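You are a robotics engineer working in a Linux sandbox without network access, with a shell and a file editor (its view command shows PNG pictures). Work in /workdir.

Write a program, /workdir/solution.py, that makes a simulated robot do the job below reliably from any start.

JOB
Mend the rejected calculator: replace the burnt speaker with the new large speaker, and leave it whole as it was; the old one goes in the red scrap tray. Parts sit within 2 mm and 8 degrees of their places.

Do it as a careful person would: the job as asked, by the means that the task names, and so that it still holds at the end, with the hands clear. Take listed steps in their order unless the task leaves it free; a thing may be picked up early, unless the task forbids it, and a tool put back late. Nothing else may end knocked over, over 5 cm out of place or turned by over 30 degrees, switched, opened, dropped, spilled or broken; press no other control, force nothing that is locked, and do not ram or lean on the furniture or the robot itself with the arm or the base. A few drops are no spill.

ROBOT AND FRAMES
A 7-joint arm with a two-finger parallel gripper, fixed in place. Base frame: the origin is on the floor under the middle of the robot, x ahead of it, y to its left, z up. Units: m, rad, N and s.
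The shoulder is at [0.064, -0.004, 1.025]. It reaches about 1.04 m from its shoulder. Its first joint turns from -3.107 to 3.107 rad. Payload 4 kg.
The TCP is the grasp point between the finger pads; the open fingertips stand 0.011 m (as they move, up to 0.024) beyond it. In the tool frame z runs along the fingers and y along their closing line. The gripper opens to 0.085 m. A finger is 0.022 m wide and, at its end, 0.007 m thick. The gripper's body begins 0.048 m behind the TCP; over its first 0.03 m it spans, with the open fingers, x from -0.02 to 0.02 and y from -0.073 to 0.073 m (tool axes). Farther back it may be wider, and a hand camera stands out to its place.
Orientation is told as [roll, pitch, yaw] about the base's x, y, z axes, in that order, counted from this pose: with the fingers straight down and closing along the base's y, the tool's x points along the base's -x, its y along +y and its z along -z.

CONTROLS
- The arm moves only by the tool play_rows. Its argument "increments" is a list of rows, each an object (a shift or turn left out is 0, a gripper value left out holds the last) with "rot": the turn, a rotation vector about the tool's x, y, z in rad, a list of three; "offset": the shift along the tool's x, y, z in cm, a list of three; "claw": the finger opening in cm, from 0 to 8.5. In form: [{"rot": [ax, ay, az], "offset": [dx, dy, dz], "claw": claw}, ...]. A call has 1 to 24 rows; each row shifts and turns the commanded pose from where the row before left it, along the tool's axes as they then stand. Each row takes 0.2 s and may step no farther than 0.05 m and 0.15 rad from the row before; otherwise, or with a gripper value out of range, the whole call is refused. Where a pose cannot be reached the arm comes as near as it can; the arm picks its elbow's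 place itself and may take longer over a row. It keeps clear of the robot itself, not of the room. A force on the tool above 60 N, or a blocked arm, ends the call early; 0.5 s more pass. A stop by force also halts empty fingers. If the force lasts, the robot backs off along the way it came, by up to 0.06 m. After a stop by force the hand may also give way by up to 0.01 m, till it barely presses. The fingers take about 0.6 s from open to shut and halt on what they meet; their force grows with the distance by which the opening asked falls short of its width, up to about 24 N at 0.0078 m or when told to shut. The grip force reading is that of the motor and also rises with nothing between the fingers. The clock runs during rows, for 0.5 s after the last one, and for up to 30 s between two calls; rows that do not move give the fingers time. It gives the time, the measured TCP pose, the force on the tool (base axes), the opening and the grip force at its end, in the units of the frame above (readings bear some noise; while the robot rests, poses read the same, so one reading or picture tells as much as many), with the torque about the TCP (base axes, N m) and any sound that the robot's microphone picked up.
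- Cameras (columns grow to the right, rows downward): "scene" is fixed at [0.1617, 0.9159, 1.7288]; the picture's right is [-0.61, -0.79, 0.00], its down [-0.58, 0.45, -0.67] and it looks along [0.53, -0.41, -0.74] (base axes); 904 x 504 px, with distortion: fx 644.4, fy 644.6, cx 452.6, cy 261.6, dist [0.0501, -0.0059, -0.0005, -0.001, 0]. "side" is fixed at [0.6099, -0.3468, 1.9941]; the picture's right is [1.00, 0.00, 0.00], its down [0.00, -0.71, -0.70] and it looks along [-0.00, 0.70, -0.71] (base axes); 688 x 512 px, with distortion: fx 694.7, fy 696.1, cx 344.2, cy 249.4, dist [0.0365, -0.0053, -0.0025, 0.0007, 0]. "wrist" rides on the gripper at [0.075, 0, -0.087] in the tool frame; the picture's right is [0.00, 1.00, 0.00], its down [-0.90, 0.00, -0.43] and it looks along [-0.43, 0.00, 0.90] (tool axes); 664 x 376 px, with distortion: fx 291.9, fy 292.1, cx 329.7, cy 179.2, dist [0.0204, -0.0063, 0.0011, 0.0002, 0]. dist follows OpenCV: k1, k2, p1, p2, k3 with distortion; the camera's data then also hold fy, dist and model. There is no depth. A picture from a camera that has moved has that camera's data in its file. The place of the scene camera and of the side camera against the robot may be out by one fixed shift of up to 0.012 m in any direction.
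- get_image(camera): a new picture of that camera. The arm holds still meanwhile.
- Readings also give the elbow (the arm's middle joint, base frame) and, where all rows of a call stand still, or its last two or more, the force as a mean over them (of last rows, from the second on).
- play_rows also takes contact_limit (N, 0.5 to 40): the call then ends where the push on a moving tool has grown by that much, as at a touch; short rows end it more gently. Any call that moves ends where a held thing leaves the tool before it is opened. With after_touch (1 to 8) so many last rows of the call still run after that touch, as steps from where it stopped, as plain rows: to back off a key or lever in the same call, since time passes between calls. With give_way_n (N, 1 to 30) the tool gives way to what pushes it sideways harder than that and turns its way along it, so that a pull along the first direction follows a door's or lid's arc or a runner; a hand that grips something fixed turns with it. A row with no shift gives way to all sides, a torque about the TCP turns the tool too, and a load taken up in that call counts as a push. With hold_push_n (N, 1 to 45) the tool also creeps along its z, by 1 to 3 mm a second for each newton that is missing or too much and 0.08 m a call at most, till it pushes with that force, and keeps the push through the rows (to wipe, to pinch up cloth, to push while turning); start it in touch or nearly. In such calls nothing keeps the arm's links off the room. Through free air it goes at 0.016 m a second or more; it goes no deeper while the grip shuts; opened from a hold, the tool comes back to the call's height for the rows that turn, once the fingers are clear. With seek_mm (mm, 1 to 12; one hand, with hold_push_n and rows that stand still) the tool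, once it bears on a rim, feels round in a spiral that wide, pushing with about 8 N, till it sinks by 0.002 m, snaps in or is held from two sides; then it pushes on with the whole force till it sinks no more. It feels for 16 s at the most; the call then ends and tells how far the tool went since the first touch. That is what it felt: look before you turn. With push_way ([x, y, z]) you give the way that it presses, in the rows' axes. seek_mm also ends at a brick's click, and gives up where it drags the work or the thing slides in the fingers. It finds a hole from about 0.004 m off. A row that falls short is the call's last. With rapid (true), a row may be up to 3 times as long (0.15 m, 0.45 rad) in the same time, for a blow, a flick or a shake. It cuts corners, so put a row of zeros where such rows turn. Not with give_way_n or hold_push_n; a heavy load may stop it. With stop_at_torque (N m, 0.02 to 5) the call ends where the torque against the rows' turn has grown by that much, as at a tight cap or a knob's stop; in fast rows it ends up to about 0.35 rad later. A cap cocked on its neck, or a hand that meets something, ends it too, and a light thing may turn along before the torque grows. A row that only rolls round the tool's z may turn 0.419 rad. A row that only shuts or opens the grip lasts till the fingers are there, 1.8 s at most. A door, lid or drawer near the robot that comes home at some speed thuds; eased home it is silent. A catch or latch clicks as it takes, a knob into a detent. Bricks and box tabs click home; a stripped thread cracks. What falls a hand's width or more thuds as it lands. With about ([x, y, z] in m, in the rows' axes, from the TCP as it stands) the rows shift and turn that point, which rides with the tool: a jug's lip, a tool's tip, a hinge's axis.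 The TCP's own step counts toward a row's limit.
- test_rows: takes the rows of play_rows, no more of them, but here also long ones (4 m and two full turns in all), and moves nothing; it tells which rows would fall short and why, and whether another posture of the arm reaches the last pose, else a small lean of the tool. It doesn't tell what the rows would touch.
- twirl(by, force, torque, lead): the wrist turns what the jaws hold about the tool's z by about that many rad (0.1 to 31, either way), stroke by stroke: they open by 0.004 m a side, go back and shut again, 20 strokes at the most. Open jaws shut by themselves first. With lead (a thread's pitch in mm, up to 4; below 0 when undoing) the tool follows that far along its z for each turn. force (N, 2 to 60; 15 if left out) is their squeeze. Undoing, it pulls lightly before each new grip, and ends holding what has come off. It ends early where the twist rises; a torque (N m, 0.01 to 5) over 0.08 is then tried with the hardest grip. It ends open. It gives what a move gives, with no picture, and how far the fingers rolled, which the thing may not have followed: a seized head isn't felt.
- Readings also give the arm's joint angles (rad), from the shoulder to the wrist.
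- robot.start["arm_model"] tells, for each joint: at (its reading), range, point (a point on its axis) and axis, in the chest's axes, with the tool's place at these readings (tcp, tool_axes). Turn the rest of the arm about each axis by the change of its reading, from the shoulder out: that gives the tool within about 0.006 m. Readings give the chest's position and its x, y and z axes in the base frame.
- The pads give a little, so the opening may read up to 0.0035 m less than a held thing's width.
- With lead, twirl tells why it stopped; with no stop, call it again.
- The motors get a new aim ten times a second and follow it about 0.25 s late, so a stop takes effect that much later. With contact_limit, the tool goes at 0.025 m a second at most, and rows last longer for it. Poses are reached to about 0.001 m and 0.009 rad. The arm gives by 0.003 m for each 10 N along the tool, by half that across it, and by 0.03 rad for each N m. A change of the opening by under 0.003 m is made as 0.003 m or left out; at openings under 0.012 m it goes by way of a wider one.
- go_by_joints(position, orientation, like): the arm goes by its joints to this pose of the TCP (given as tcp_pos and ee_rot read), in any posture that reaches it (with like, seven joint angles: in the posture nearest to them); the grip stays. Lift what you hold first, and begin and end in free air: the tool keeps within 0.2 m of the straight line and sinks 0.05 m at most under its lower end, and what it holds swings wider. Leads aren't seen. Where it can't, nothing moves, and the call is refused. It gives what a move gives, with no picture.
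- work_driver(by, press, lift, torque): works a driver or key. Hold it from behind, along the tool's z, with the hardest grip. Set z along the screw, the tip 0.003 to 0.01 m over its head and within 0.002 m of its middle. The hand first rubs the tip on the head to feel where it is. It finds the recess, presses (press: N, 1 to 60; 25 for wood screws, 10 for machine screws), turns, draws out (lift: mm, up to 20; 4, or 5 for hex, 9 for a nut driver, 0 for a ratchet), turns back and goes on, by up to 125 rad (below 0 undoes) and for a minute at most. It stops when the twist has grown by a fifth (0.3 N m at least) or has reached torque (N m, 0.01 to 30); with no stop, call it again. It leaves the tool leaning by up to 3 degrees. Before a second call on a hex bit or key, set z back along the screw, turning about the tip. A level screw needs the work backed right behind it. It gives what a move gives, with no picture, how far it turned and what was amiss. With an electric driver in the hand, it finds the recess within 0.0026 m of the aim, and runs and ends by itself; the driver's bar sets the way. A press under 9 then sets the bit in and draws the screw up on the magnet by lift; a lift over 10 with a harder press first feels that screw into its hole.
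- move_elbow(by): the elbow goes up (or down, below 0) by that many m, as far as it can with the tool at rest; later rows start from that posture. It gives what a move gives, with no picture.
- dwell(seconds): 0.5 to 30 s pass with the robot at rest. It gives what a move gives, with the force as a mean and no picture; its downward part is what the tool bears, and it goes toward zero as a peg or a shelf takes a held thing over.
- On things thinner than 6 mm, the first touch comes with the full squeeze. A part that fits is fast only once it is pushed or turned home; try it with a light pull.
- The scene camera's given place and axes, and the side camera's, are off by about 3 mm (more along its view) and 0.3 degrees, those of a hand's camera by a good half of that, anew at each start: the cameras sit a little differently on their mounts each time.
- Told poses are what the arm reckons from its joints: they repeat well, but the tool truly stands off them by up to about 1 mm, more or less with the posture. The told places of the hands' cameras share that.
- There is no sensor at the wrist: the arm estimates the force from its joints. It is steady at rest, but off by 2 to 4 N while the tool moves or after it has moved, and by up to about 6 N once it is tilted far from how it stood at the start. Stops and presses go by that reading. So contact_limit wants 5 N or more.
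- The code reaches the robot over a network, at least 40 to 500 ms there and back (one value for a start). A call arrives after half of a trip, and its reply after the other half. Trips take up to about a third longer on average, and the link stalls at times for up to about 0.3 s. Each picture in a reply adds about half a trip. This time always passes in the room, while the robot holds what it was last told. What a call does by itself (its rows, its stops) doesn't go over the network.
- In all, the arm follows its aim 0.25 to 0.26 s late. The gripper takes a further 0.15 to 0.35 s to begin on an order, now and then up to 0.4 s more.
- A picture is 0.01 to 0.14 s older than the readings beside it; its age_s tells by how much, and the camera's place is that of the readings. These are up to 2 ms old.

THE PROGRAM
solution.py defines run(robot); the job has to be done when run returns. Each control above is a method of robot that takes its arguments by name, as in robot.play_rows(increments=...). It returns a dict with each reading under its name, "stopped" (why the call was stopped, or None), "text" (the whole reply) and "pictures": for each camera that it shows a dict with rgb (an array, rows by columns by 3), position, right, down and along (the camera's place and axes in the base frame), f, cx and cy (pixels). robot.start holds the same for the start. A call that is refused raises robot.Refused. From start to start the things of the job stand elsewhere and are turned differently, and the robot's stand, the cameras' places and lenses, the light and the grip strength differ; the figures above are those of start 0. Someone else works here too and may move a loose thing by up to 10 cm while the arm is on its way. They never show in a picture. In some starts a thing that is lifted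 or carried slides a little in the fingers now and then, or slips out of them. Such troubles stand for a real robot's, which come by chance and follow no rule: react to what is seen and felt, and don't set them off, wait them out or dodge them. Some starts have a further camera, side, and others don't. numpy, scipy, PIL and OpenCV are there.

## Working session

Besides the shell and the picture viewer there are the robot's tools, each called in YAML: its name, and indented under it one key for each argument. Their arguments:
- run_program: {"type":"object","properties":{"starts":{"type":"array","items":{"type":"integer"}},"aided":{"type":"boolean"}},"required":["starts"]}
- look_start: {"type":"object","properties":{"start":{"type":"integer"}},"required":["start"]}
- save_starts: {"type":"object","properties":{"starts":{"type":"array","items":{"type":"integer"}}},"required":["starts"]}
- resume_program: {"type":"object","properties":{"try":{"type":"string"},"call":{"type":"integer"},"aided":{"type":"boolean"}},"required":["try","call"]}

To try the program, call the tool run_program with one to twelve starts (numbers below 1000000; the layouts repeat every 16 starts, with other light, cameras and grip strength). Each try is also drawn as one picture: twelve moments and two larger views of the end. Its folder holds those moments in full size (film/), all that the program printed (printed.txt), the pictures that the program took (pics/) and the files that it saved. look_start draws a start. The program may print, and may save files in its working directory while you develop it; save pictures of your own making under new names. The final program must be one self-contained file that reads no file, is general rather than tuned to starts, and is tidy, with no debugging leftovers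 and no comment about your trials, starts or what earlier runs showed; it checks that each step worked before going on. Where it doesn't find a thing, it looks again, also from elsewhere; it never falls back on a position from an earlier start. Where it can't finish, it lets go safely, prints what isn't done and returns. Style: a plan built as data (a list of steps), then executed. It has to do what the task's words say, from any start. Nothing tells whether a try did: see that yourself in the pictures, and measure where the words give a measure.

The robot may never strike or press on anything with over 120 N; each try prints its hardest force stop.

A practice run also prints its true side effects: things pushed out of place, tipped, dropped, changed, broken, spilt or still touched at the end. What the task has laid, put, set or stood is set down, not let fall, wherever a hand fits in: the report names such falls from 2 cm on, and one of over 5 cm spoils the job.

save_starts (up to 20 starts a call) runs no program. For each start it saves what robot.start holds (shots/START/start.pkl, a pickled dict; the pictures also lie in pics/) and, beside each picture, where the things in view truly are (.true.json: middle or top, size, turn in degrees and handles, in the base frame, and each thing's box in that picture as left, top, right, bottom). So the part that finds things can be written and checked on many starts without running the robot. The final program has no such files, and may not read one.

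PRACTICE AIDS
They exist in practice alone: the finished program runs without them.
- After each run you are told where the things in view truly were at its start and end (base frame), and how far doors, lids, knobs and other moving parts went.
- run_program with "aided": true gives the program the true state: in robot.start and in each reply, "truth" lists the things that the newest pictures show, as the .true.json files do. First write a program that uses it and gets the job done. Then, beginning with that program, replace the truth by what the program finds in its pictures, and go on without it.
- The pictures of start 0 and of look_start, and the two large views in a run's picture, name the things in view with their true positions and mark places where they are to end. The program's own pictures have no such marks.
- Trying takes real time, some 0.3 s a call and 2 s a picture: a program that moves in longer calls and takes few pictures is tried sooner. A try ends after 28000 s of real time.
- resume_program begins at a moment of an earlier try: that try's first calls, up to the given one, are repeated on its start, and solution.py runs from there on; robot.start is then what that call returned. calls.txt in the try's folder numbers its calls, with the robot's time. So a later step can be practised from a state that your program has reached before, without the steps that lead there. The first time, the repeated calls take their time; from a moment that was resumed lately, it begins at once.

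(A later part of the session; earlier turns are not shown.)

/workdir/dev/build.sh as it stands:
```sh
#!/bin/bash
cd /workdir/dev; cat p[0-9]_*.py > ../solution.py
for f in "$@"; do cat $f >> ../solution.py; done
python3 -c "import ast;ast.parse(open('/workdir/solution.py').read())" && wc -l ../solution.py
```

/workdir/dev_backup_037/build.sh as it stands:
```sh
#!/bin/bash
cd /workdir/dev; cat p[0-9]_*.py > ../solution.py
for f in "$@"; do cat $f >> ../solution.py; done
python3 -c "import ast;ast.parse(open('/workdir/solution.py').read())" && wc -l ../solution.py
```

```bash
cd /workdir; cat dev/p6_job.py dev/p7_plan.py
```

```text
# ---------------------------------------------------------------- the job

CASE_TOPS = (0.80, 0.73, 0.87, 0.66, 0.94)              # heights at which to look for the case
BEARINGS = (0.0, 0.6, -0.6, 1.2, -1.2)                  # to look round from, if it is not in sight
OUTLOOK = 0.175                                         # height over the case for wide views
OUTLOOKS = ((-0.25, -0.06), (0.02, -0.02), (0.2, -0.04))
NUDGES = np.array([(0, 0), (1, 0), (-1, 0), (0, 1), (0, -1), (2, 0), (-2, 0)]) * MM
AIM_OFF = np.array([0.4, -0.4, 0]) * MM                 # for the camera's slant and the arm's creep as it sinks
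UNLATCH_PUSHES = (0.008, 0.012, 0.016)
TRIAL_LIFT = 0.007                                      # less than the height of the fixture's walls
PRESS_LAG = 0.025
AWKWARD = 2.5                                           # the cost of a grip above which a better one is sought
ATTEMPTS = 20


class Job:
    def __init__(self, robot):
        self.robot = robot
        self.arm = Arm(robot)
        self.case = None
        self.bench = None
        self.places = {}        # where each loose thing was last seen
        self.latched = {HATCH, BOARD, RETAINER}     # still to be freed
        self.speaker_offset = np.zeros(3)           # of the new speaker from the middle of its seat
        self.missed = []        # poses of the hand at which a grip has failed
        self.fallen = set()
        self.tumbled = None     # the pose of a part that cannot be taken in the plain way
        self.refusals = 0       # of a part to latch
        self.attempt = 0

    # ------------------------------------------------------------ getting to know the bench

    def find_calculator(self):
        pictures = self.robot.start["pictures"]
        names = sorted(pictures)
        views = [self.arm.view(name, pictures[name]) for name in names]
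        home = self.arm.pose
        for turn in BEARINGS:
            if self.spot_case(views):
                return
            bearing = self.arm.bearing(home) + turn
            position = self.arm.shoulder + (0.45 * np.cos(bearing), 0.45 * np.sin(bearing), 0.1)
            self.arm.jump(upright(position, bearing - np.pi / 2))
            views = [self.arm.look(name) for name in names]
        if not self.spot_case(views):
            raise Unfinished("the calculator is nowhere to be seen")

    def spot_case(self, views):
        """Search the views for the case, and confirm a find from right above it."""
        for z in CASE_TOPS:
            for view in views:
                sighting = find_shut_case(view, self.arm.shoulder, 0.8, z)
                if sighting.sure:
                    self.arm.jump(raised(sighting.pose, OUTLOOK))
                    sighting = find_shut_case(self.arm.look(), sighting.pose[:2, 3], 0.1, sighting.pose[2, 3])
                if sighting.sure:
                    self.case = sighting.pose
                    return True
        return False

    def calibrate_camera(self):
        """Views of the case from three sides tell how the hand camera really sits on its mount."""
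        def placing(values, view):
            return inv(twisted(view.camera, values[6:])) @ twisted(self.case, values)

        views = []
        for turn in (-np.pi, -np.pi / 2, 0):
            self.arm.move(spun(raised(self.case, 0.046), turn), pause=2)
            views.append(self.arm.look())
        spread = (0.01, 0.01, 0.01, 1e-4, 1e-4, 0.05) + (0.002,) * 3 + (0.003,) * 3
        values, match, _ = adjust(SHUT_CASE, views, placing, spread, (10, 8, 6, 4, 3, 2, 2))
        if match < 0.6:
            raise Retry("the views of the case do not agree")
        self.case = twisted(self.case, values)
        self.arm.mount = twisted(self.arm.mount, values[6:])

    def feel_height(self):
        """Pictures cannot tell how high the camera sits; a touch on the hatch does."""
        self.arm.move(raised(self.case, 0.03))
        self.arm.set_fingers(0.028)
        self.arm.move(raised(self.case, 0.012), step=0.01, pause=1)
        error = self.arm.sink(self.case[2, 3])
        touched = self.arm.lag > TOUCH
        self.arm.move(raised(self.case, 0.03))
        if not touched or abs(error) > 0.011:
            raise Retry("the hatch was not felt where it was seen")
        self.case = raised(self.case, error)
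        self.arm.mount = motion(-error * UP) @ self.arm.mount

    def survey(self):
        self.arm.set_fingers(WIDE_OPEN)
        views = [self.look_from(hand) for hand in self.outlooks()]
        for thing in (TRAY, NEW_SPEAKER):
            sighting = best_of([self.find(thing, view, view.tool, 0.3) for view in views])
            self.places[thing] = (sighting if sighting.sure else self.search(thing, self.case)).pose
        self.bench = Bench(self.case, views, self.places)
        self.places.update({part: seat_of(part, self.case) for part in (HATCH, BOARD, RETAINER, BURNT_SPEAKER)})

    # ------------------------------------------------------------ the steps of the repair

    def take_out(self, part):
        self.grasp(part)
        if part in self.latched:
            self.unlatch(part)
        self.park(part)

    def scrap(self, part):
        self.grasp(part)
        spots = [upright(TRAY_FLOOR * UP, turn) for turn in np.arange(0, 2 * np.pi, np.pi / 4)]
        spot = min(spots, key=lambda spot: self.awkwardness(
            part, self.places[TRAY] @ spot @ inv(self.arm.held), self.arm.grip))
        self.approach(TRAY, spot @ inv(self.arm.held))
        self.set_down(part, self.places[TRAY] @ spot)
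        self.resight(TRAY)
        if not is_over(self.places[part], self.places[TRAY], TRAY.room - part.size[0] / 2):
            raise Retry(f"the {part.name} is not in the tray")

    def put_in(self, part):
        if self.arm.click != "snap":
            self.take_squarely(part)
            self.line_up(part)
            self.lower_in(part)
        if self.arm.part is not None:
            self.let_go(part)
        self.check_seated(part)

    def withdraw(self):
        self.arm.move(at_height(self.arm.aim, self.case[2, 3] + 0.12))

    def give_up(self):
        """Set down what the hand holds, and get clear of the work."""
        if self.bench is None:
            return
        part = self.arm.part
        with suppress(Retry, Unfinished, self.robot.Refused):
            if part is not None and part not in self.latched:
                self.park(part)
        with suppress(Retry, Unfinished, self.robot.Refused):
            if self.arm.part is not None:
                self.arm.sink(self.bench_top)
                self.let_go(part)
            self.withdraw()

    # ------------------------------------------------------------ looking

    @property
    def bench_top(self):
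        return self.case[2, 3] - CASE_HEIGHT

    def supports(self, thing, pose):
        """The heights at which the thing may rest level in about this place."""
        if thing is not TRAY and is_over(pose, self.case, CASE_SIZE):
            return [self.case[2, 3] - thing.depth, self.case[2, 3]]
        if TRAY in self.others(thing) and is_over(pose, self.places[TRAY], TRAY.room):
            return [self.bench_top + TRAY_FLOOR]
        return [self.bench_top]

    def find(self, thing, view, near, span):
        """The best sighting of an upright thing within `span` of a place."""
        found = [candidate for z in {self.bench_top, *self.supports(thing, self.case)}
                 for candidate in candidates(thing.model, view, near[:2, 3], span, z)]
        found.sort(key=lambda candidate: -candidate[0])
        return best_of([settle(thing.model, view, pose, self.supports(thing, pose)) for _, pose in found[:5]])

    def outlooks(self):
        return [self.case @ motion((x, y, OUTLOOK)) for x, y in OUTLOOKS]

    def look_from(self, hand):
        self.travel(hand)
        return self.arm.look()

    def around(self, pose, height):
        """Three poses over a place from which the hand camera sees it from different sides."""
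        above = upright((*pose[:2, 3], self.case[2, 3] + height), self.arm.bearing(pose))
        return [spun(above, turn * DEG) for turn in (-65, 180, 65)]

    def search(self, thing, near):
        """Look for a thing from farther off and from other sides, and then for one that has tumbled over."""
        if self.arm.part is None:
            self.arm.set_fingers(WIDE_OPEN)
        views = []
        for hand in self.around(near, 0.09) + self.outlooks():
            views.append(self.look_from(hand))
            sighting = self.find(thing, views[-1], hand, 0.25)
            if sighting.sure:
                return sighting
        if self.bench is not None and thing is not TRAY:
            poses = [sighting.pose for sighting in self.find_tumbled(thing, views, near, 0.16)]
            for pose in distinct(poses, 0.025)[:3]:
                self.inspect(thing, pose)
        raise Unfinished(f"the {thing.name} is nowhere to be seen")

    def find_tumbled(self, part, views, near, span):
        """Sightings of the part in any attitude that its surroundings admit, the best first.

        A second round starts from the middles of the best ones of the first."""
        others, sightings = self.others(part), []
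        for view in views:
            view.case = self.case
        places = [near, *likely_places(part, views, at_height(near, self.bench_top + 0.008)[:3, 3], span)]
        places = distinct([place for place in places if self.bench.is_vacant(place, others)], 0.006)
        for count in (10 if part.is_round else 40, 2):
            found = [fit_tumbled(part, views, place) for place in places[:count]]
            sightings += [one for one in found if one.score > 0.3 and self.bench.admits(part, one.pose, others)]
            sightings.sort(key=lambda sighting: -sighting.evidence)
            places = [sighting.pose @ motion(0.004 * UP) for sighting in sightings]
        return sightings

    def inspect(self, part, pose):
        """Look closely at a place from three sides. If the part is there, note how it lies and begin again.

        Grey parts have many look-alikes, so they have to match better."""
        self.rise()
        self.arm.set_fingers(WIDE_OPEN)
        views = [self.look_from(hand) for hand in self.around(pose, 0.05)]
        for sighting in self.find_tumbled(part, views, pose, 0.02)[:1]:
            if sighting.score > (0.66 if part.model.tint == GREYISH else 0.45):
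                self.tumbled = sighting.pose
                raise Moved(f"the {part.name} lies awkwardly")

    def resight(self, thing):
        """Bring the thing's place up to date; tells whether it is still where it was."""
        last, view = self.places[thing], self.arm.look()
        sighting = settle(thing.model, view, last, self.supports(thing, last))
        if sighting.score < 0.8:
            sighting = best_of([sighting, self.find(thing, view, last, 0.13)], margin=0.03)
        unmoved = sighting.plausible and distance(last, sighting.pose) < 0.004
        if not (unmoved or sighting.sure):
            sighting = self.search(thing, last)
        self.places[thing] = spun_towards(sighting.pose, yaw_of(last), thing.model.period)
        return unmoved

    def sight_case(self, view):
        """The case has a little play in its fixture."""
        sighting = fit(CASE, view, self.case, IN_FIXTURE)
        if sighting.match < 0.4:
            raise Retry("the case is not to be made out")
        return sighting.pose

    def measure_grip(self, view):
        """See how the part sits in the fingers now; returns its pose."""
        hand = view.tool @ HAND
        sighting = fit_in_fingers(self.arm.part, view, hand @ self.arm.held)
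        if sighting.plausible and self.arm.grip.plain:
            self.arm.held = inv(hand) @ sighting.pose
        return hand @ self.arm.held

    def has_come_out(self, part):
        """With the hand a little raised: the part has come up, and the case has not."""
        view = self.arm.look()
        case = best_of([fit(CASE, view, raised(self.case, lift), IN_FIXTURE) for lift in (0, TRIAL_LIFT)]).pose
        rise = self.measure_grip(view)[2, 3] - seat_of(part, case)[2, 3]
        return case[2, 3] < self.case[2, 3] + TRIAL_LIFT / 2 and (self.arm.click == "pop" or rise > TRIAL_LIFT / 2)

    def check_seated(self, part):
        view = self.arm.look()
        case = self.sight_case(view)
        seat = seat_of(part, case)
        if part.latches:
            sighting = fit(part.model, view, seat, LEVEL)
            seated = sighting.plausible and self.arm.click == "snap"
        else:
            sighting = settle(part.model, view, seat, [seat[2, 3]])
            seated = sighting.sure and norm(lean_of(sighting.pose)) < 3 * DEG
        self.places[part] = sighting.pose
        if not seated or distance(seat, sighting.pose) > 0.002:
            raise Retry(f"the {part.name} does not sit in its place")
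        if part is NEW_SPEAKER:
            self.speaker_offset = (inv(seat) @ sighting.pose)[:3, 3] * (1, 1, 0)

    # ------------------------------------------------------------ handling

    def clear_height(self):
        """The height at which the fingers and what they hold pass over the case."""
        if self.arm.part is None:
            return self.case[2, 3] + 0.025
        ends = np.outer((-0.5, 0.5), (self.arm.part.size[0], 0, 0))
        return self.case[2, 3] + 0.012 - carry(self.arm.held, ends)[:, 2].min()

    def rise(self, z=0.0):
        z = max(z, self.clear_height())
        if self.arm.aim[2, 3] < z - 0.002:
            self.arm.move(at_height(self.arm.aim, z), step=0.02, pause=1)

    def travel(self, hand):
        """Go to above the pose, clear of the case, and by way of it if there is clutter in between."""
        z, step = max(hand[2, 3], self.clear_height()), 0.04 if self.arm.part is None else 0.03
        self.rise(min(z, self.clear_height() + 0.02))
        if not self.arm.in_usual_posture:
            self.rise(self.case[2, 3] + OUTLOOK)
            self.arm.jump(raised(self.case, OUTLOOK))
        ends = self.arm.aim, hand
        off_the_case = all(flat_distance(self.case, end) > 0.1 for end in ends)
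        if self.bench and off_the_case and self.bench.clutter_between(*ends):
            self.arm.move(at_height(self.case, z), step)
        self.arm.move(at_height(hand, z), step, pause=1)

    def approach(self, thing, hand):
        """Come just over a pose given in the thing's frame, making sure on the way that it is still there."""
        for move in (self.travel, lambda pose: self.arm.move(pose, step=0.02, pause=1, guarded=True)):
            move(self.places[thing] @ hand @ motion((0, 0, thing.size[2] + 0.006)))
            if not self.resight(thing):
                raise Moved(f"the {thing.name} is not where it was")

    def others(self, *things):
        return {thing: pose for thing, pose in self.places.items() if thing not in things}

    def awkwardness(self, part, hand, grip):
        """How badly the hand gets at a part in this pose."""
        misses = sum(distance(hand, miss) < 0.004 and abs(wrapped(yaw_of(hand) - yaw_of(miss))) < 0.2
                     for miss in self.missed)
        return (self.bench.crowding(hand, grip, self.others(part)) + 1.3 * misses
                + 10 * (abs(self.arm.wrist_angle(hand)) > WRIST_LIMIT)
                + 0.1 * abs(wrapped(yaw_of(hand) - yaw_of(self.case))))

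    def cost_of(self, part, grip):
        return grip.oddness + self.awkwardness(part, self.places[part] @ grip.hand, grip)

    def best_grip(self, part, grips):
        return min(grips, key=lambda grip: self.cost_of(part, grip))

    def reach_for(self, part, grip):
        """From here on the grip counts as missed, until the fingers have the part."""
        self.missed.append(self.places[part] @ grip.hand)
        self.rise()
        self.arm.set_fingers(grip.opening)

    def close_in(self, part, grip):
        self.arm.move(self.places[part] @ grip.hand, step=0.008, pause=1, guarded=True)
        if self.arm.lag > 0.004:
            raise Retry(f"the fingers met something over the {part.name}")
        self.arm.shut_on(part, grip, self.places[part])
        self.missed.pop()

    def grasp(self, part):
        """Take the part in a plain grip, unless the hand has it so already."""
        if self.arm.part is not None:
            if self.arm.grip.plain:
                return
            self.park(part)
        if self.tumbled is not None:
            self.set_right(part)
        grip = self.best_grip(part, plain_grips(part)[:1 if part in self.latched else None])
        if part not in self.latched and (self.cost_of(part, grip) > AWKWARD or tilt_of(self.places[part]) > 30 * DEG):
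            self.inspect(part, self.places[part])
        self.reach_for(part, grip)
        self.approach(part, grip.hand)
        self.close_in(part, grip)

    def take_squarely(self, part):
        """Get a plain grip, and a fresh one while the part will not go in.

        The retainer looks the same from both sides, but only latches the right way up."""
        if self.arm.part is not None and (self.refusals or self.attempt % 3 == 2):
            self.park(part)
            if part is RETAINER and part in self.fallen and self.refusals >= 2:
                self.places[part], self.refusals = spun(self.places[part], np.pi / 2), 0
                for upset in UPSETS[part]:
                    self.tip_over(part, upset)
        self.grasp(part)

    def set_right(self, part):
        """Give a tumbled part a somersault if it rests in the open; else pinch it where the hand gets at it."""
        pose, self.tumbled = self.tumbled, None
        if part is RETAINER and tilt_of(pose) > 100 * DEG:
            pose = pose @ motion(part.size[2] * UP, (np.pi, 0, 0))
        self.places[part] = footing(part, pose)
        fitting = [upset for upset in UPSETS[part] if abs(tilt_of(pose) - upset.tilt) < 15 * DEG
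                   and self.cost_of(part, self.best_grip(part, upset.grips)) < AWKWARD]
        self.tip_over(part, fitting[0] if fitting else self.plan_pinch(part, inv(self.places[part]) @ pose))

    def plan_pinch(self, part, lying):
        """Search all ways to hold the hand for the best pinch on a part that lies so on its footing."""
        def grip_at(yaw, roll, pitch, x, z):
            return pinch(points, upright(middle, yaw) @ motion(turn=(roll, pitch, 0)) @ motion((x, 0, z)))

        def cost(values):
            grip = grip_at(*values)
            hand = self.places[part] @ grip.hand
            return self.cost_of(part, grip) + tilt_of(hand) + self.arm.overreach(hand) / 0.01

        points = carry(lying, part.points)
        middle = points.mean(axis=0)
        bounds = np.outer((np.pi, 30 * DEG, 35 * DEG, part.size[0] / 2, 0.02), (-1, 1))
        best = differential_evolution(cost, bounds, strategy="rand1bin", maxiter=120, polish=False, seed=self.attempt)
        return righting(grip_at(*best.x), points, lying[:3, 2])

    def tip_over(self, part, upset):
        """The hand leans across the arm's plane, where the wrist does not have to pass through straight."""
        grip = self.best_grip(part, upset.grips)
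        self.reach_for(part, grip)
        self.travel(self.places[part] @ grip.hand @ motion(0.07 * UP))
        self.close_in(part, grip)
        others, room = self.others(part), np.full(2, max(part.size[0], 0.06))
        spot = self.bench.free_spot(room, others, self.arm.shoulder, UPRIGHT_REACH, all_round=True)
        spots = [upright(spot[:3, 3], self.arm.bearing(spot) + turn * DEG) for turn in (115, -115, 135, -135)]
        spot = min(spots, key=lambda spot: self.bench.crowding(spot @ upset.standing, grip, others))
        hand = spot @ upset.standing
        above = at_height(spot, hand[2, 3] + 0.07)
        self.travel(above)
        self.arm.move(raised(hand, 0.07))
        self.arm.move(raised(hand, 0.016), step=0.02, pause=1, guarded=True)
        self.arm.sink(max(hand[2, 3] - 0.01, self.bench_top))
        self.arm.move(motion(spot[:3, :3] @ upset.drag) @ self.arm.aim, step=0.005)
        self.arm.relax()
        self.arm.set_fingers(grip.opening)
        self.places[part] = spot
        self.arm.move(raised(self.arm.aim, 0.07))
        self.arm.move(above)

    def unlatch(self, part):
        """The case lies loose, so it is pushed against its fixture's wall while the part is pulled."""
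        start = self.arm.aim
        for push in UNLATCH_PUSHES:
            for pull in np.arange(0, 0.03, 0.002):
                if self.arm.click == "pop" or self.arm.pose[2, 3] > start[2, 3] + 0.004:
                    break
                self.arm.move(start @ motion((0, push + pull / 4, pull)), step=0.004)
            self.arm.move(raised(start, max(TRIAL_LIFT, pull if self.arm.click == "pop" else 0)), pause=1)
            if self.has_come_out(part):
                self.latched.remove(part)
                return
            self.arm.click = None
            self.arm.move(start, step=0.004)
        self.let_go(part)
        raise Retry(f"the {part.name} does not come out")

    def park(self, part):
        spot = self.bench.free_spot(part.room, self.others(part), self.arm.shoulder, UPRIGHT_REACH)
        self.travel(spot @ inv(self.arm.held))
        self.set_down(part, spot)

    def set_down(self, part, spot):
        self.measure_grip(self.arm.look())
        hand = spot @ inv(self.arm.held)
        self.arm.move(raised(hand, 0.008), step=0.015)
        if self.arm.sink(hand[2, 3]) < 0.012:
            self.let_go(part)
            self.places[part] = spot
            self.resight(part)
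            if norm(lean_of(self.places[part])) < 6 * DEG:
                return
        self.bench.bar(spot, part.room)
        raise Retry(f"something is in the way of the {part.name}")

    def let_go(self, part):
        self.arm.relax()
        self.places[part] = self.arm.pose @ self.arm.held
        self.arm.set_fingers(self.arm.grip.opening)
        self.rise(self.places[part][2, 3] + part.size[2] + 0.015)

    def line_up(self, part):
        """Hold the part just over its seat, by comparing it with the case in one picture.

        The retainer has to pass over both its pins and the speaker's magnet."""
        off_centre = self.speaker_offset / 2 if part is RETAINER else 0
        over_seat = motion(AIM_OFF + off_centre + (part.entry + 0.003) * UP)
        self.travel(seat_of(part, self.case) @ inv(self.arm.held))
        for _ in range(4):
            view = self.arm.look()
            pose = self.measure_grip(view)
            wanted = seat_of(part, self.sight_case(view)) @ over_seat
            hand = wanted @ inv(pose) @ self.arm.aim
            if flat_distance(wanted, pose) > 0.002:
                self.arm.move(at_height(hand, max(hand[2, 3], self.arm.aim[2, 3])), step=0.01)
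            self.arm.move(hand, step=0.01, pause=1)
            if flat_distance(wanted, pose) < 0.0007 and distance(wanted, pose) < 0.003:
                return

    def lower_in(self, part):
        """Where the part lands on a pin or rim, lift it and try a little to the side.

        If it is nowhere as low as expected, a second round settles for the lowest place of the first."""
        above = self.arm.aim
        z = (seat_of(part, self.case) @ inv(self.arm.held))[2, 3]
        snug, gaps = part.snug, []
        for nudge in [*NUDGES, *NUDGES]:
            if len(gaps) == len(NUDGES):
                snug = min(min(gaps) + 0.0005, part.snug + 0.003)
            if gaps:
                self.arm.move(at_height(self.arm.aim, above[2, 3]))
                self.arm.move(above @ motion((*nudge, 0)))
            gaps.append(self.arm.sink(z, lag=0.004))
            if gaps[-1] < snug or self.arm.click == "snap":
                return self.press_home(part, z)
        raise Retry(f"the {part.name} did not sink into its seat")

    def press_home(self, part, z):
        while part.latches and self.arm.click != "snap":
            if self.arm.lag > PRESS_LAG or self.arm.aim[2, 3] < z - PRESS_LAG - 0.008:
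                self.arm.relax()
                self.refusals += 1
                raise Retry(f"the {part.name} did not latch")
            self.arm.move(raised(self.arm.aim, -0.003), step=0.003)


def seat_of(part, case):
    return case @ motion((0, 0, -part.depth))


# ---------------------------------------------------------------- the plan

@dataclass
class Step:
    text: str
    action: Callable
    parts: tuple = ()


PLAN = [
    Step("find the calculator", Job.find_calculator),
    Step("calibrate the hand camera", Job.calibrate_camera),
    Step("feel the height of the case", Job.feel_height),
    Step("find the tray, the new speaker and free places", Job.survey),
    Step("take the hatch off", Job.take_out, (HATCH,)),
    Step("take the voice board out", Job.take_out, (BOARD,)),
    Step("take the retainer out", Job.take_out, (RETAINER,)),
    Step("lay the burnt speaker in the scrap tray", Job.scrap, (BURNT_SPEAKER,)),
    Step("put the new speaker in", Job.put_in, (NEW_SPEAKER,)),
    Step("put the retainer back", Job.put_in, (RETAINER,)),
    Step("put the voice board back", Job.put_in, (BOARD,)),
    Step("put the hatch back", Job.put_in, (HATCH,)),
    Step("take the hand away", Job.withdraw),
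]


def perform(job, step):
    """Carry out a step, beginning it again as long as there are attempts left."""
    job.arm.click, job.refusals = None, 0
    for job.attempt in range(ATTEMPTS):
        try:
            step.action(job, *step.parts)
            return
        except (Retry, job.robot.Refused) as setback:
            print(f"{step.text}: {setback}")
            if isinstance(setback, Dropped):
                job.places[setback.part] = setback.pose
                job.fallen.add(setback.part)
    raise Unfinished("every attempt failed")


def run(robot):
    job = Job(robot)
    for index, step in enumerate(PLAN):
        try:
            perform(job, step)
        except Unfinished as reason:
            job.give_up()
            print(f"Stopped, because {reason}. Not done: " + "; ".join(left.text for left in PLAN[index:]) + ".")
            return
    print("The calculator has its new speaker and is whole again; the burnt one is in the scrap tray.")
```

```bash
cd /workdir; sed -n 1,16p dev/p3_vision.py; cat dev/harness.py; cat dev/x_drop.py; cat dev/x_drop2.py; cat dev/summ.py dev/dsum2.py; cat dev/edit.py
```

```text
# ---------------------------------------------------------------- pictures

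GAMMA = 2.2             # edges are located in linear light, where blur does not shift them
FAINT_EDGE = 3.0        # grey levels per pixel
ONE_SIDE = 0.4          # the share of a whole model's edges that faces one way

# How far a thing is likely to be from a guess, along and about its own axes.
LEVEL = (0.005, 0.005, 1e-5, 1e-4, 1e-4, 0.2)
ANY_HEIGHT = (0.02, 0.02, 0.03, 1e-4, 1e-4, 0.1)
ASKEW = (0.005, 0.005, 0.01, 0.2, 0.2, 0.2)
TUMBLED = (0.01, 0.01, 0.01, 0.5, 0.5, 0.3)
IN_FIXTURE = (0.002, 0.002, 0.002, 1e-4, 1e-4, 0.02)
AS_GRIPPED = (0.002, 0.001, 1e-5, 0.002, 1e-4, 0.02)
SLID = (0.004, 0.001, 0.004, 0.002, 0.1, 0.02)




# ================================================================ development harness
import os, time, traceback, pickle
np.set_printoptions(precision=1, suppress=True, linewidth=200)
_SH={'service hatch':HATCH,'rejected calculator':'C','voice board':BOARD,'speaker retainer':RETAINER,'burnt speaker':BURNT_SPEAKER,'large speaker':NEW_SPEAKER,'scrap tray':TRAY}
class _Log:
    job=None; n=0; pics=0; truth={}; f=None; t=0; step=''
def _say(*a): print(f'{_Log.n:3d} {_Log.t:6.1f}',*a,file=_Log.f); _Log.f.flush()
def _rel(P):
    j=_Log.job; C=j.case if j.case is not None else np.eye(4); E=inv(C)@P
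    return f"({E[0,3]*1e3:.1f},{E[1,3]*1e3:.1f},{E[2,3]*1e3:.1f} y{yaw_of(E)/DEG:.1f} l{lean_of(E)[0]/DEG:.1f},{lean_of(E)[1]/DEG:.1f})"
def _true(th):
    t=_Log.truth.get(th)
    if t is None: return ''
    z=t['foot_top_z'][1] if th=='C' else t['centre'][2]-th.size[2]/2
    return f" TRUE{_rel(upright([*t['centre'][:2],z],np.radians(t['yaw'])))[:-10]} t{t.get('tilt')})"
class _Robot:
    def __init__(s,r): s.r=r; s.start=r.start; s.Refused=r.Refused
    def __getattr__(s,name):
        def call(**kw):
            if name=='play_rows' and 'SABOTAGE' in globals():
                out=SABOTAGE(s.r,kw)
                if out is not None: return out
            out=getattr(s.r,name)(**kw); _Log.n+=1; _Log.t=out.get('t',_Log.t)
            if 'truth' in out and name=='get_image': _Log.truth={_SH[t['name']]:t for t in out['truth'] if t['name'] in _SH and 'centre' in t}
            return out
        return call
def _wrap(cls,name,after):
    old=getattr(cls,name)
    def new(self,*a,**k):
        r=old(self,*a,**k); after(self,r,*a,**k); return r
    setattr(cls,name,new)
_note=Arm.note
def _n(self,reading,aim):
    try: _note(self,reading,aim)
    finally:
        F=np.array(reading['contact_force'])
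        _say('   arm',_rel(self.pose),f"lag {self.lag*1e3:.1f} F{F} op {reading['opening']*1e3:.1f} q7 {reading['joint angles'][6]:.2f} dev {wrapped(reading['joint angles'][6]-self.wrist_angle(self.pose)):.2f}",reading.get('heard',''),reading['stopped'] or '')
Arm.note=_n
_look=Arm.look
def _l(self,name='wrist'):
    pic=self.robot.get_image(camera=name)['pictures'][name]; v=self.view(name,pic); j=_Log.job
    _say('   look',name,_Log.pics)
    if SAVE: pickle.dump(dict(pic=pic,camera=v.camera,tool=v.tool,opening=v.opening,case=j.case,held=self.held,part=self.part and self.part.name,places={k.name:p for k,p in j.places.items()},truth={getattr(k,'name',k):t for k,t in _Log.truth.items()},step=_Log.step),open(f'v{_Log.pics}.pkl','wb'))
    _Log.pics+=1; return v
Arm.look=_l
def _wrapf(name,after):
    old=globals()[name]
    def new(*a,**k):
        r=old(*a,**k); after(r,*a,**k); return r
    globals()[name]=new
_depth=[0]
_find=Job.find
def find(*a,**k):
    _depth[0]+=1
    try: r=_find(*a,**k)
    finally: _depth[0]-=1
    _say(' find',_rel(r.pose),f'm {r.match:.2f} s {r.seen:.2f}'); return r
Job.find=find
_wrapf('settle',lambda r,*a,**k: _depth[0] or _say(' settle',_rel(r.pose),f'm {r.match:.2f} s {r.seen:.2f}'))
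_wrapf('find_shut_case',lambda r,*a,**k: _say(' case?',_rel(r.pose),f'm {r.match:.2f} s {r.seen:.2f}'))
_wrapf('fit_in_fingers',lambda r,p,v,g: _say(' infingers',p.name,_rel(r.pose),f'm {r.match:.2f} held',(inv(v.tool@HAND)@r.pose)[:3,3]*1e3,turn_of(inv(v.tool@HAND)@r.pose)/DEG,_true(p)))
_wrap(Job,'resight',lambda s,r,th: _say(' resight',th.name,r,_rel(s.places[th]),_true(th)))
_wrap(Job,'sight_case',lambda s,r,v: _Log.truth and _say(' case',_true('C')))
_wrap(Job,'has_come_out',lambda s,r,p: _say(' out',r))
_wrapf('fit',lambda r,m,*a,**k: m is CASE and _say(' casefit',_rel(r.pose),f'm {r.match:.2f} s {r.seen:.2f}'))
_wrap(Arm,'sink',lambda s,r,*a,**k: _say(' sink',round(r*1e3,1)))
_wrap(Job,'feel_height',lambda s,r: _say(' mount',(inv(s.arm.told_mount)@s.arm.mount)[:3,3]*1e3,turn_of(inv(s.arm.told_mount)@s.arm.mount)/DEG,'case z',round(s.case[2,3],4)))
_perform=perform
def perform(job,step):
    _Log.job=job; _Log.step=step.text; _say('STEP',step.text)
    def action(job,*a):
        try: step.action(job,*a)
        except Exception as e: _say('EXC',type(e).__name__,e); raise
    _perform(job,Step(step.text,action,step.parts))
_run=run
SAVE=True
def run(robot):
    _Log.f=open('log.txt','w'); t0=time.process_time()
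    _run(_Robot(robot)); print(f'calls {_Log.n} pics {_Log.pics} t {_Log.t:.0f} cpu {time.process_time()-t0:.0f}')
_ci=Job.close_in
def _c(s,p,g):
    _say(' grip',p.name,_rel(s.places[p]@g.hand),f'w {g.width*1e3:.0f} op {g.opening*1e3:.0f} {"plain" if g.plain else "odd"} {g.oddness:.2f} awk {s.awkwardness(p,s.places[p]@g.hand,g)-1.3:.2f}'); _ci(s,p,g)
Job.close_in=_c
def _tum(r): return f'{_rel(levelled(r.pose))[:-10]} t{tilt_of(r.pose)/DEG:.0f} m {r.match:.2f} s {r.seen:.2f}'
_wrap(Job,'find_tumbled',lambda s,r,p,v,n,span: _say(' tumbled?' if span>0.1 else ' inspect',*map(_tum,r[:1]),_true(p)))

_rng=None; _done={}
DROPS_PER_STEP=1
def SABOTAGE(r,kw):
    global _rng
    j=_Log.job
    if _rng is None: _rng=np.random.default_rng(int(abs(r.start['pictures']['wrist']['rgb'].astype(int).sum())+SEED)%100000)
    if j is None or j.arm.part is None or j.arm.part in j.latched or not j.arm.grip.plain: return None
    rows=kw['increments']
    if 'offset' not in rows[0] or np.hypot(*rows[0]['offset'][:2])*len(rows)<8 or _done.get(_Log.step,0)>=DROPS_PER_STEP: return None
    _done[_Log.step]=_done.get(_Log.step,0)+1
    k=int(_rng.integers(0,max(1,len(rows)-2)))
    new=[dict(x) for x in rows[:k+3]]
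    new[k]['claw']=j.arm.grip.width*100+1.0
    r.play_rows(increments=new)
    out=dict(r.play_rows(increments=[{'claw':0}])); out['stopped']='sabotage'
    p=j.arm.part; tr=r.get_image(camera='scene').get('truth',[])
    _Log.truth={_SH[t['name']]:t for t in tr if t['name'] in _SH and 'centre' in t}
    _say('SAB',p.name,k,len(rows),_true(p))
    return out
SEED=0
ATTEMPTS=40
_print=print
def print(*a,**k):
    if 'file' in k or str(a[0]).startswith(('Stopped','The calc','calls')): _print(*[str(x)[:70] if 'file' not in k else x for x in a],**k)

_rng=None; _done={}
DROPS={NEW_SPEAKER:2,RETAINER:3,BOARD:3,HATCH:2}
ATTEMPTS=40
_print=print
def print(*a,**k):
    if 'file' in k or str(a[0]).startswith(('Stopped','The calc','calls')): _print(*[str(x)[:70] if 'file' not in k else x for x in a],**k)
def SABOTAGE(r,kw):
    global _rng
    j=_Log.job
    if _rng is None: _rng=np.random.default_rng(int(abs(r.start['pictures']['wrist']['rgb'].astype(int).sum())+SEED)%100000)
    if j is None or j.arm.part is None or not _Log.step.startswith('put') or not j.arm.grip.plain: return None
    rows=kw['increments']; p=j.arm.part
    if 'offset' not in rows[0] or _done.get(p,0)>=DROPS.get(p,0): return None
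    T=j.arm.aim@HAND; way=[]
    for x in rows: T=T@motion(np.array(x['offset'])/100,x['rot']); way.append(T@HAND)
    if flat_distance(way[-1],j.case)>0.01 or way[-1][2,3]<j.case[2,3]+0.008 or j.arm.aim[2,3]<j.case[2,3]+0.008: return None
    _done[p]=_done.get(p,0)+1
    k=max(0,len(rows)-int(_rng.integers(2,8)))
    new=[dict(x) for x in rows]
    new[k]['claw']=j.arm.grip.width*100+1.0
    r.play_rows(increments=new)
    out=dict(r.play_rows(increments=[{'claw':0}])); out['stopped']='sabotage'
    tr=r.get_image(camera='wrist').get('truth',[])
    _Log.truth={_SH[t['name']]:t for t in tr if t['name'] in _SH and 'centre' in t}
    _say('SAB',p.name,k,len(rows),_true(p))
    return out
SEED=0
import sys,re,glob
for d in sorted(sum([glob.glob('/workdir/runs/'+a) for a in sys.argv[1:]],[])):
    L=open(d+'/log.txt').read().splitlines(); out=[]; cf=[]; st=''
    for l in L:
        w=l.split()
        if len(w)<3: continue
        if w[2]=='STEP':
            st=' '.join(w[3:]); k={'take the h':'H','take the v':'B','take the r':'R','lay the bu':'S','put the ne':'n','put the re':'r','put the vo':'b','put the ha':'h'}.get(st[:10])
            if st=='take the hand away': k=None
            if k: out.append('|'+k)
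        elif w[2]=='sink': out.append(w[3])
        elif w[2]=='out' and w[3]!='True': out.append('NOTOUT')
        elif w[2]=='EXC': out.append('EXC:'+w[3])
        elif w[2]=='resight' and 'False' in w: out.append('moved')
        elif w[2]=='find' and 'find the' not in st: out.append('f'+w[-3])
        elif w[2]=='casefit': cf.append(float(w[-3]))
    print(d.split('/')[-1],' '.join(out))
import sys,re,glob
sh=lambda s: re.sub(r'\.\d(?=[,) ])|\sl ','',s)
for d in sorted(sum([glob.glob('/workdir/runs/'+a) for a in sys.argv[1:]],[])):
    L=open(d+'/log.txt').read().splitlines(); print(d.split('/')[-1], 'OK' if 'whole again' in open(d+'/printed.txt').read() else 'FAILED'); cur=None
    for l in L+['0 0 STEP']:
        w=l.split()
        if len(w)<3: continue
        if w[2] in('STEP','SAB'):
            if cur and len(cur)>3: print('  ',' '.join(cur)[:330])
            elif cur: print('  ',cur[0][:3],'easy',end='')
            cur=None
            if w[2]=='SAB': cur=[w[3][:3],sh(l[l.find('TRUE')+4:]) if 'TRUE' in l else '?']; first=True
        elif cur is not None:
            if w[2]=='look' and first: cur.append('v'+w[4]); first=False
            elif w[2]=='inspect':
                m=re.search(r' t(\d+) m (\S+)',l); t=re.search(r'TRUE.* t(\d+)',l); cur.append(f"i{m and m[1]}/{t and t[1]}:{m and m[2][2:]}")
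            elif w[2]=='EXC' and w[3] not in('Moved',) and not (w[3]=='Dropped' and len(cur)<3): cur.append(f'!{w[0]}'+('DROP' if w[3]=='Dropped' else '_'.join(w[4:8])[-14:]))
            elif w[2]=='grip' and (w[-4]=='odd' or float(w[-1])>0.6): cur.append(f"{'G' if w[-4]=='odd' else 'g'}{w[-7]}({w[-3][:3]},{w[-1][:3]})")
    print()
def edit(p, *pairs):
    p='/workdir/dev/'+p; s=open(p).read()
    for a,b in pairs:
        if isinstance(a,tuple):
            assert s.count(a[0])==1,(p,a[0],s.count(a[0]))
            i=s.index(a[0]); j=s.index(a[1],i) if a[1] else len(s); s=s[:i]+b+s[j:]
        else:
            assert s.count(a)==1,(p,a,s.count(a)); s=s.replace(a,b)
    open(p,'w').write(s)
```

```bash
cd /workdir; dev/build.sh harness.py x_drop.py
```

```text
1722 ../solution.py
```

run_program:
  starts: [1,10,11,12]
  aided: true

```text
start 1: the program ran to its end; ended at 1058 s after 537 calls; force stops 0; side effects: none; picture: runs/043_start1/film.png
truly, at the start (base frame, m): large speaker middle [0.623, 0.212, 0.767], turned -28.0 degrees; service hatch middle [0.534, 0.378, 0.804], turned -45.0 degrees; red scrap tray top [0.718, 0.143, 0.764], turned -72.0 degrees; rejected calculator middle [0.534, 0.378, 0.783], turned -45.0 degrees; red reject bin middle [0.212, 0.707, 0.822], turned -45.0 degrees
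truly, at the end (base frame, m): large speaker middle [0.534, 0.378, 0.777], turned -45.0 degrees; service hatch middle [0.534, 0.378, 0.804], turned -45.0 degrees; burnt speaker middle [0.717, 0.143, 0.771], turned -28.0 degrees; red scrap tray top [0.718, 0.143, 0.764], turned -72.0 degrees; rejected calculator middle [0.534, 0.378, 0.783], turned -45.0 degrees; marker pen middle [0.714, 0.502, 0.769], turned -39.0 degrees; hand brush middle [0.771, 0.346, 0.799], turned -42.0 degrees; cross screwdriver middle [0.764, 0.552, 0.775], turned -49.0 degrees; scrap tray middle [0.718, 0.143, 0.772], turned -72.0 degrees; pliers middle [0.816, 0.601, 0.768], turned -37.0 degrees; desk fan vanes middle [0.572, 0.771, 1.025], turned to 0.0 degrees (shut 0.0, open 180.0); desk fan speed dial middle [0.544, 0.766, 0.807], turned to 0.0 degrees (shut 0.0, open 120.0); desk fan middle [0.613, 0.779, 0.959], turned -80.0 degrees
truly, parts that move: desk fan vanes turns from 0 (shut) to 180 (open) degrees: 0 at the start, 0 to 0 on the way, 0 at the end; desk fan speed dial turns from 0 (shut) to 120 (open) degrees: 0 at the start, 0 to 0 on the way, 0 at the end; top drawer unit drawer slides from 0 (shut) to 455 (open) mm: 0 at the start, 0 to 0 on the way, 0 at the end
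The calculator has its new speaker and is whole again; the burnt one i
calls 513 pics 117 t 1058 cpu 419

start 10: the program ran to its end; ended at 539 s after 368 calls; force stops 0; side effects: none; picture: runs/043_start10/film.png
truly, at the start (base frame, m): large speaker middle [0.565, 0.343, 0.767], turned -70.0 degrees; service hatch middle [0.498, 0.485, 0.804], turned -45.0 degrees; red scrap tray top [0.659, 0.272, 0.764], turned -59.0 degrees
truly, at the end (base frame, m): large speaker middle [0.498, 0.484, 0.777], turned -44.0 degrees; service hatch middle [0.498, 0.484, 0.804], turned -45.0 degrees; burnt speaker middle [0.658, 0.272, 0.771], turned -59.0 degrees; red scrap tray top [0.659, 0.272, 0.764], turned -59.0 degrees; rejected calculator middle [0.498, 0.484, 0.783], turned -45.0 degrees; marker pen middle [0.679, 0.608, 0.769], turned -39.0 degrees; hand brush middle [0.735, 0.453, 0.799], turned -42.0 degrees; scrap tray middle [0.659, 0.272, 0.772], turned -59.0 degrees; cross screwdriver middle [0.728, 0.658, 0.775], turned -49.0 degrees; pliers middle [0.781, 0.708, 0.768], turned -37.0 degrees; desk fan vanes middle [0.536, 0.878, 1.025], turned to 0.0 degrees (shut 0.0, open 180.0); desk fan speed dial middle [0.508, 0.873, 0.807], turned to 0.0 degrees (shut 0.0, open 120.0); desk fan middle [0.577, 0.885, 0.959], turned -80.0 degrees
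truly, parts that move: desk fan vanes turns from 0 (shut) to 180 (open) degrees: 0 at the start, 0 to 0 on the way, 0 at the end; desk fan speed dial turns from 0 (shut) to 120 (open) degrees: 0 at the start, 0 to 0 on the way, 0 at the end; top drawer unit drawer slides from 0 (shut) to 455 (open) mm: 0 at the start, 0 to 0 on the way, 0 at the end
The calculator has its new speaker and is whole again; the burnt one i
calls 343 pics 81 t 539 cpu 58

start 11: the program ran to its end; ended at 747 s after 460 calls; force stops 0; side effects: none; picture: runs/043_start11/film.png
truly, at the start (base frame, m): large speaker middle [0.553, 0.381, 0.767], turned -6.0 degrees; service hatch middle [0.498, 0.555, 0.804], turned -45.0 degrees; red scrap tray top [0.696, 0.406, 0.764], turned -71.0 degrees
truly, at the end (base frame, m): large speaker middle [0.498, 0.555, 0.777], turned 0.0 degrees; service hatch middle [0.498, 0.555, 0.804], turned -45.0 degrees; burnt speaker middle [0.695, 0.406, 0.771], turned -113.0 degrees; red scrap tray top [0.696, 0.406, 0.764], turned -71.0 degrees; rejected calculator middle [0.498, 0.555, 0.783], turned -45.0 degrees; marker pen middle [0.679, 0.679, 0.769], turned -39.0 degrees; hand brush middle [0.735, 0.523, 0.799], turned -42.0 degrees; scrap tray middle [0.696, 0.406, 0.772], turned -71.0 degrees; cross screwdriver middle [0.728, 0.729, 0.775], turned -49.0 degrees; pliers middle [0.781, 0.779, 0.768], turned -37.0 degrees; desk fan vanes middle [0.536, 0.948, 1.025], turned to 0.0 degrees (shut 0.0, open 180.0); desk fan speed dial middle [0.508, 0.943, 0.807], turned to 0.0 degrees (shut 0.0, open 120.0); desk fan middle [0.577, 0.956, 0.959], turned -80.0 degrees
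truly, parts that move: desk fan vanes turns from 0 (shut) to 180 (open) degrees: 0 at the start, 0 to 0 on the way, 0 at the end; desk fan speed dial turns from 0 (shut) to 120 (open) degrees: 0 at the start, 0 to 0 on the way, 0 at the end; top drawer unit drawer slides from 0 (shut) to 455 (open) mm: 0 at the start, 0 to 0 on the way, 0 at the end
The calculator has its new speaker and is whole again; the burnt one i
calls 436 pics 86 t 747 cpu 127

start 12: the program ran to its end; ended at 982 s after 481 calls; force stops 0; side effects: none; picture: runs/043_start12/film.png
truly, at the start (base frame, m): large speaker middle [0.523, 0.384, 0.767], turned -47.0 degrees; service hatch middle [0.569, 0.485, 0.804], turned -45.0 degrees; red scrap tray top [0.678, 0.358, 0.764], turned -38.0 degrees
truly, at the end (base frame, m): large speaker middle [0.569, 0.485, 0.777], turned 0.0 degrees; service hatch middle [0.569, 0.485, 0.804], turned -45.0 degrees; burnt speaker middle [0.678, 0.358, 0.771], turned -37.0 degrees; red scrap tray top [0.678, 0.358, 0.764], turned -38.0 degrees; rejected calculator middle [0.569, 0.485, 0.783], turned -45.0 degrees; scrap tray middle [0.678, 0.358, 0.772], turned -38.0 degrees; marker pen middle [0.749, 0.608, 0.769], turned -39.0 degrees; hand brush middle [0.806, 0.453, 0.799], turned -42.0 degrees; cross screwdriver middle [0.799, 0.658, 0.775], turned -49.0 degrees; pliers middle [0.851, 0.708, 0.768], turned -37.0 degrees; desk fan vanes middle [0.607, 0.878, 1.025], turned to 0.0 degrees (shut 0.0, open 180.0); desk fan speed dial middle [0.579, 0.873, 0.807], turned to 0.0 degrees (shut 0.0, open 120.0); desk fan middle [0.648, 0.885, 0.959], turned -80.0 degrees
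truly, parts that move: desk fan vanes turns from 0 (shut) to 180 (open) degrees: 0 at the start, 0 to 0 on the way, 0 at the end; desk fan speed dial turns from 0 (shut) to 120 (open) degrees: 0 at the start, 0 to 0 on the way, 0 at the end; top drawer unit drawer slides from 0 (shut) to 455 (open) mm: 0 at the start, 0 to 0 on the way, 0 at the end
The calculator has its new speaker and is whole again; the burnt one i
calls 457 pics 102 t 981 cpu 233
```

```bash
cd /workdir; python3 dev/dsum2.py '043*'
```

```text
043_start1 OK
   hat easy   voi easy   ret (-116,32,-35 y-77 t8) v26 i5/8:70 G74(0.7,0.4)
   bur (215,-18,-38 y145 t180) v37 i174/180:75 G36(0.0,0.4) i129/131:84 G36(0.0,0.3)
   new (142,-20,-38 y134 t180) v67 i175/180:80 G36(0.0,0.0) i130/131:86 G36(0.0,0.3)
   ret easy   voi easy   hat easy
043_start10 OK
   hat easy   voi easy   ret easy   bur easy   new easy   ret (19,10,-8 y-18  t38) v52 i140/38:95 G29(0.6,0.0)
   voi easy   hat easy
043_start11 OK
   hat (-89,-22,-6 y-44  t31) v10 i31/31:76 G44(0.6,0.0)
   voi (-138,-38,-35 y-85  t0) v23 g16(0.0,0.7)
   ret (34,-10,-4 y-15  t16) v31 i17/16:90 G30(0.7,0.0)
   bur (220,32,-34 y15  t0) v42 g18(0.0,1.2)
   new easy   ret (111,-17,-35 y-79  t9) v60 i11/9:90 G73(0.6,0.0)
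   voi easy   hat easy
043_start12 OK
   hat easy   voi easy   ret easy   bur easy   new (27,-101,-38 y6t180) v43 i174/180:77 G36(0.0,0.1) i130/131:91 G36(0.0,0.3)
   ret (-269,-62,-33 y-82t22) v71 i157/22:89 G74(0.6,0.2)
   voi easy   hat (-117,-41,-19 y-68t35) v90 i36/35:80 G44(0.6,0.1)
```

```bash
cd /workdir; dev/build.sh harness.py; mkdir -p dev_backup_043 && cp dev/p*.py dev_backup_043/
```

```text
1697 ../solution.py
```

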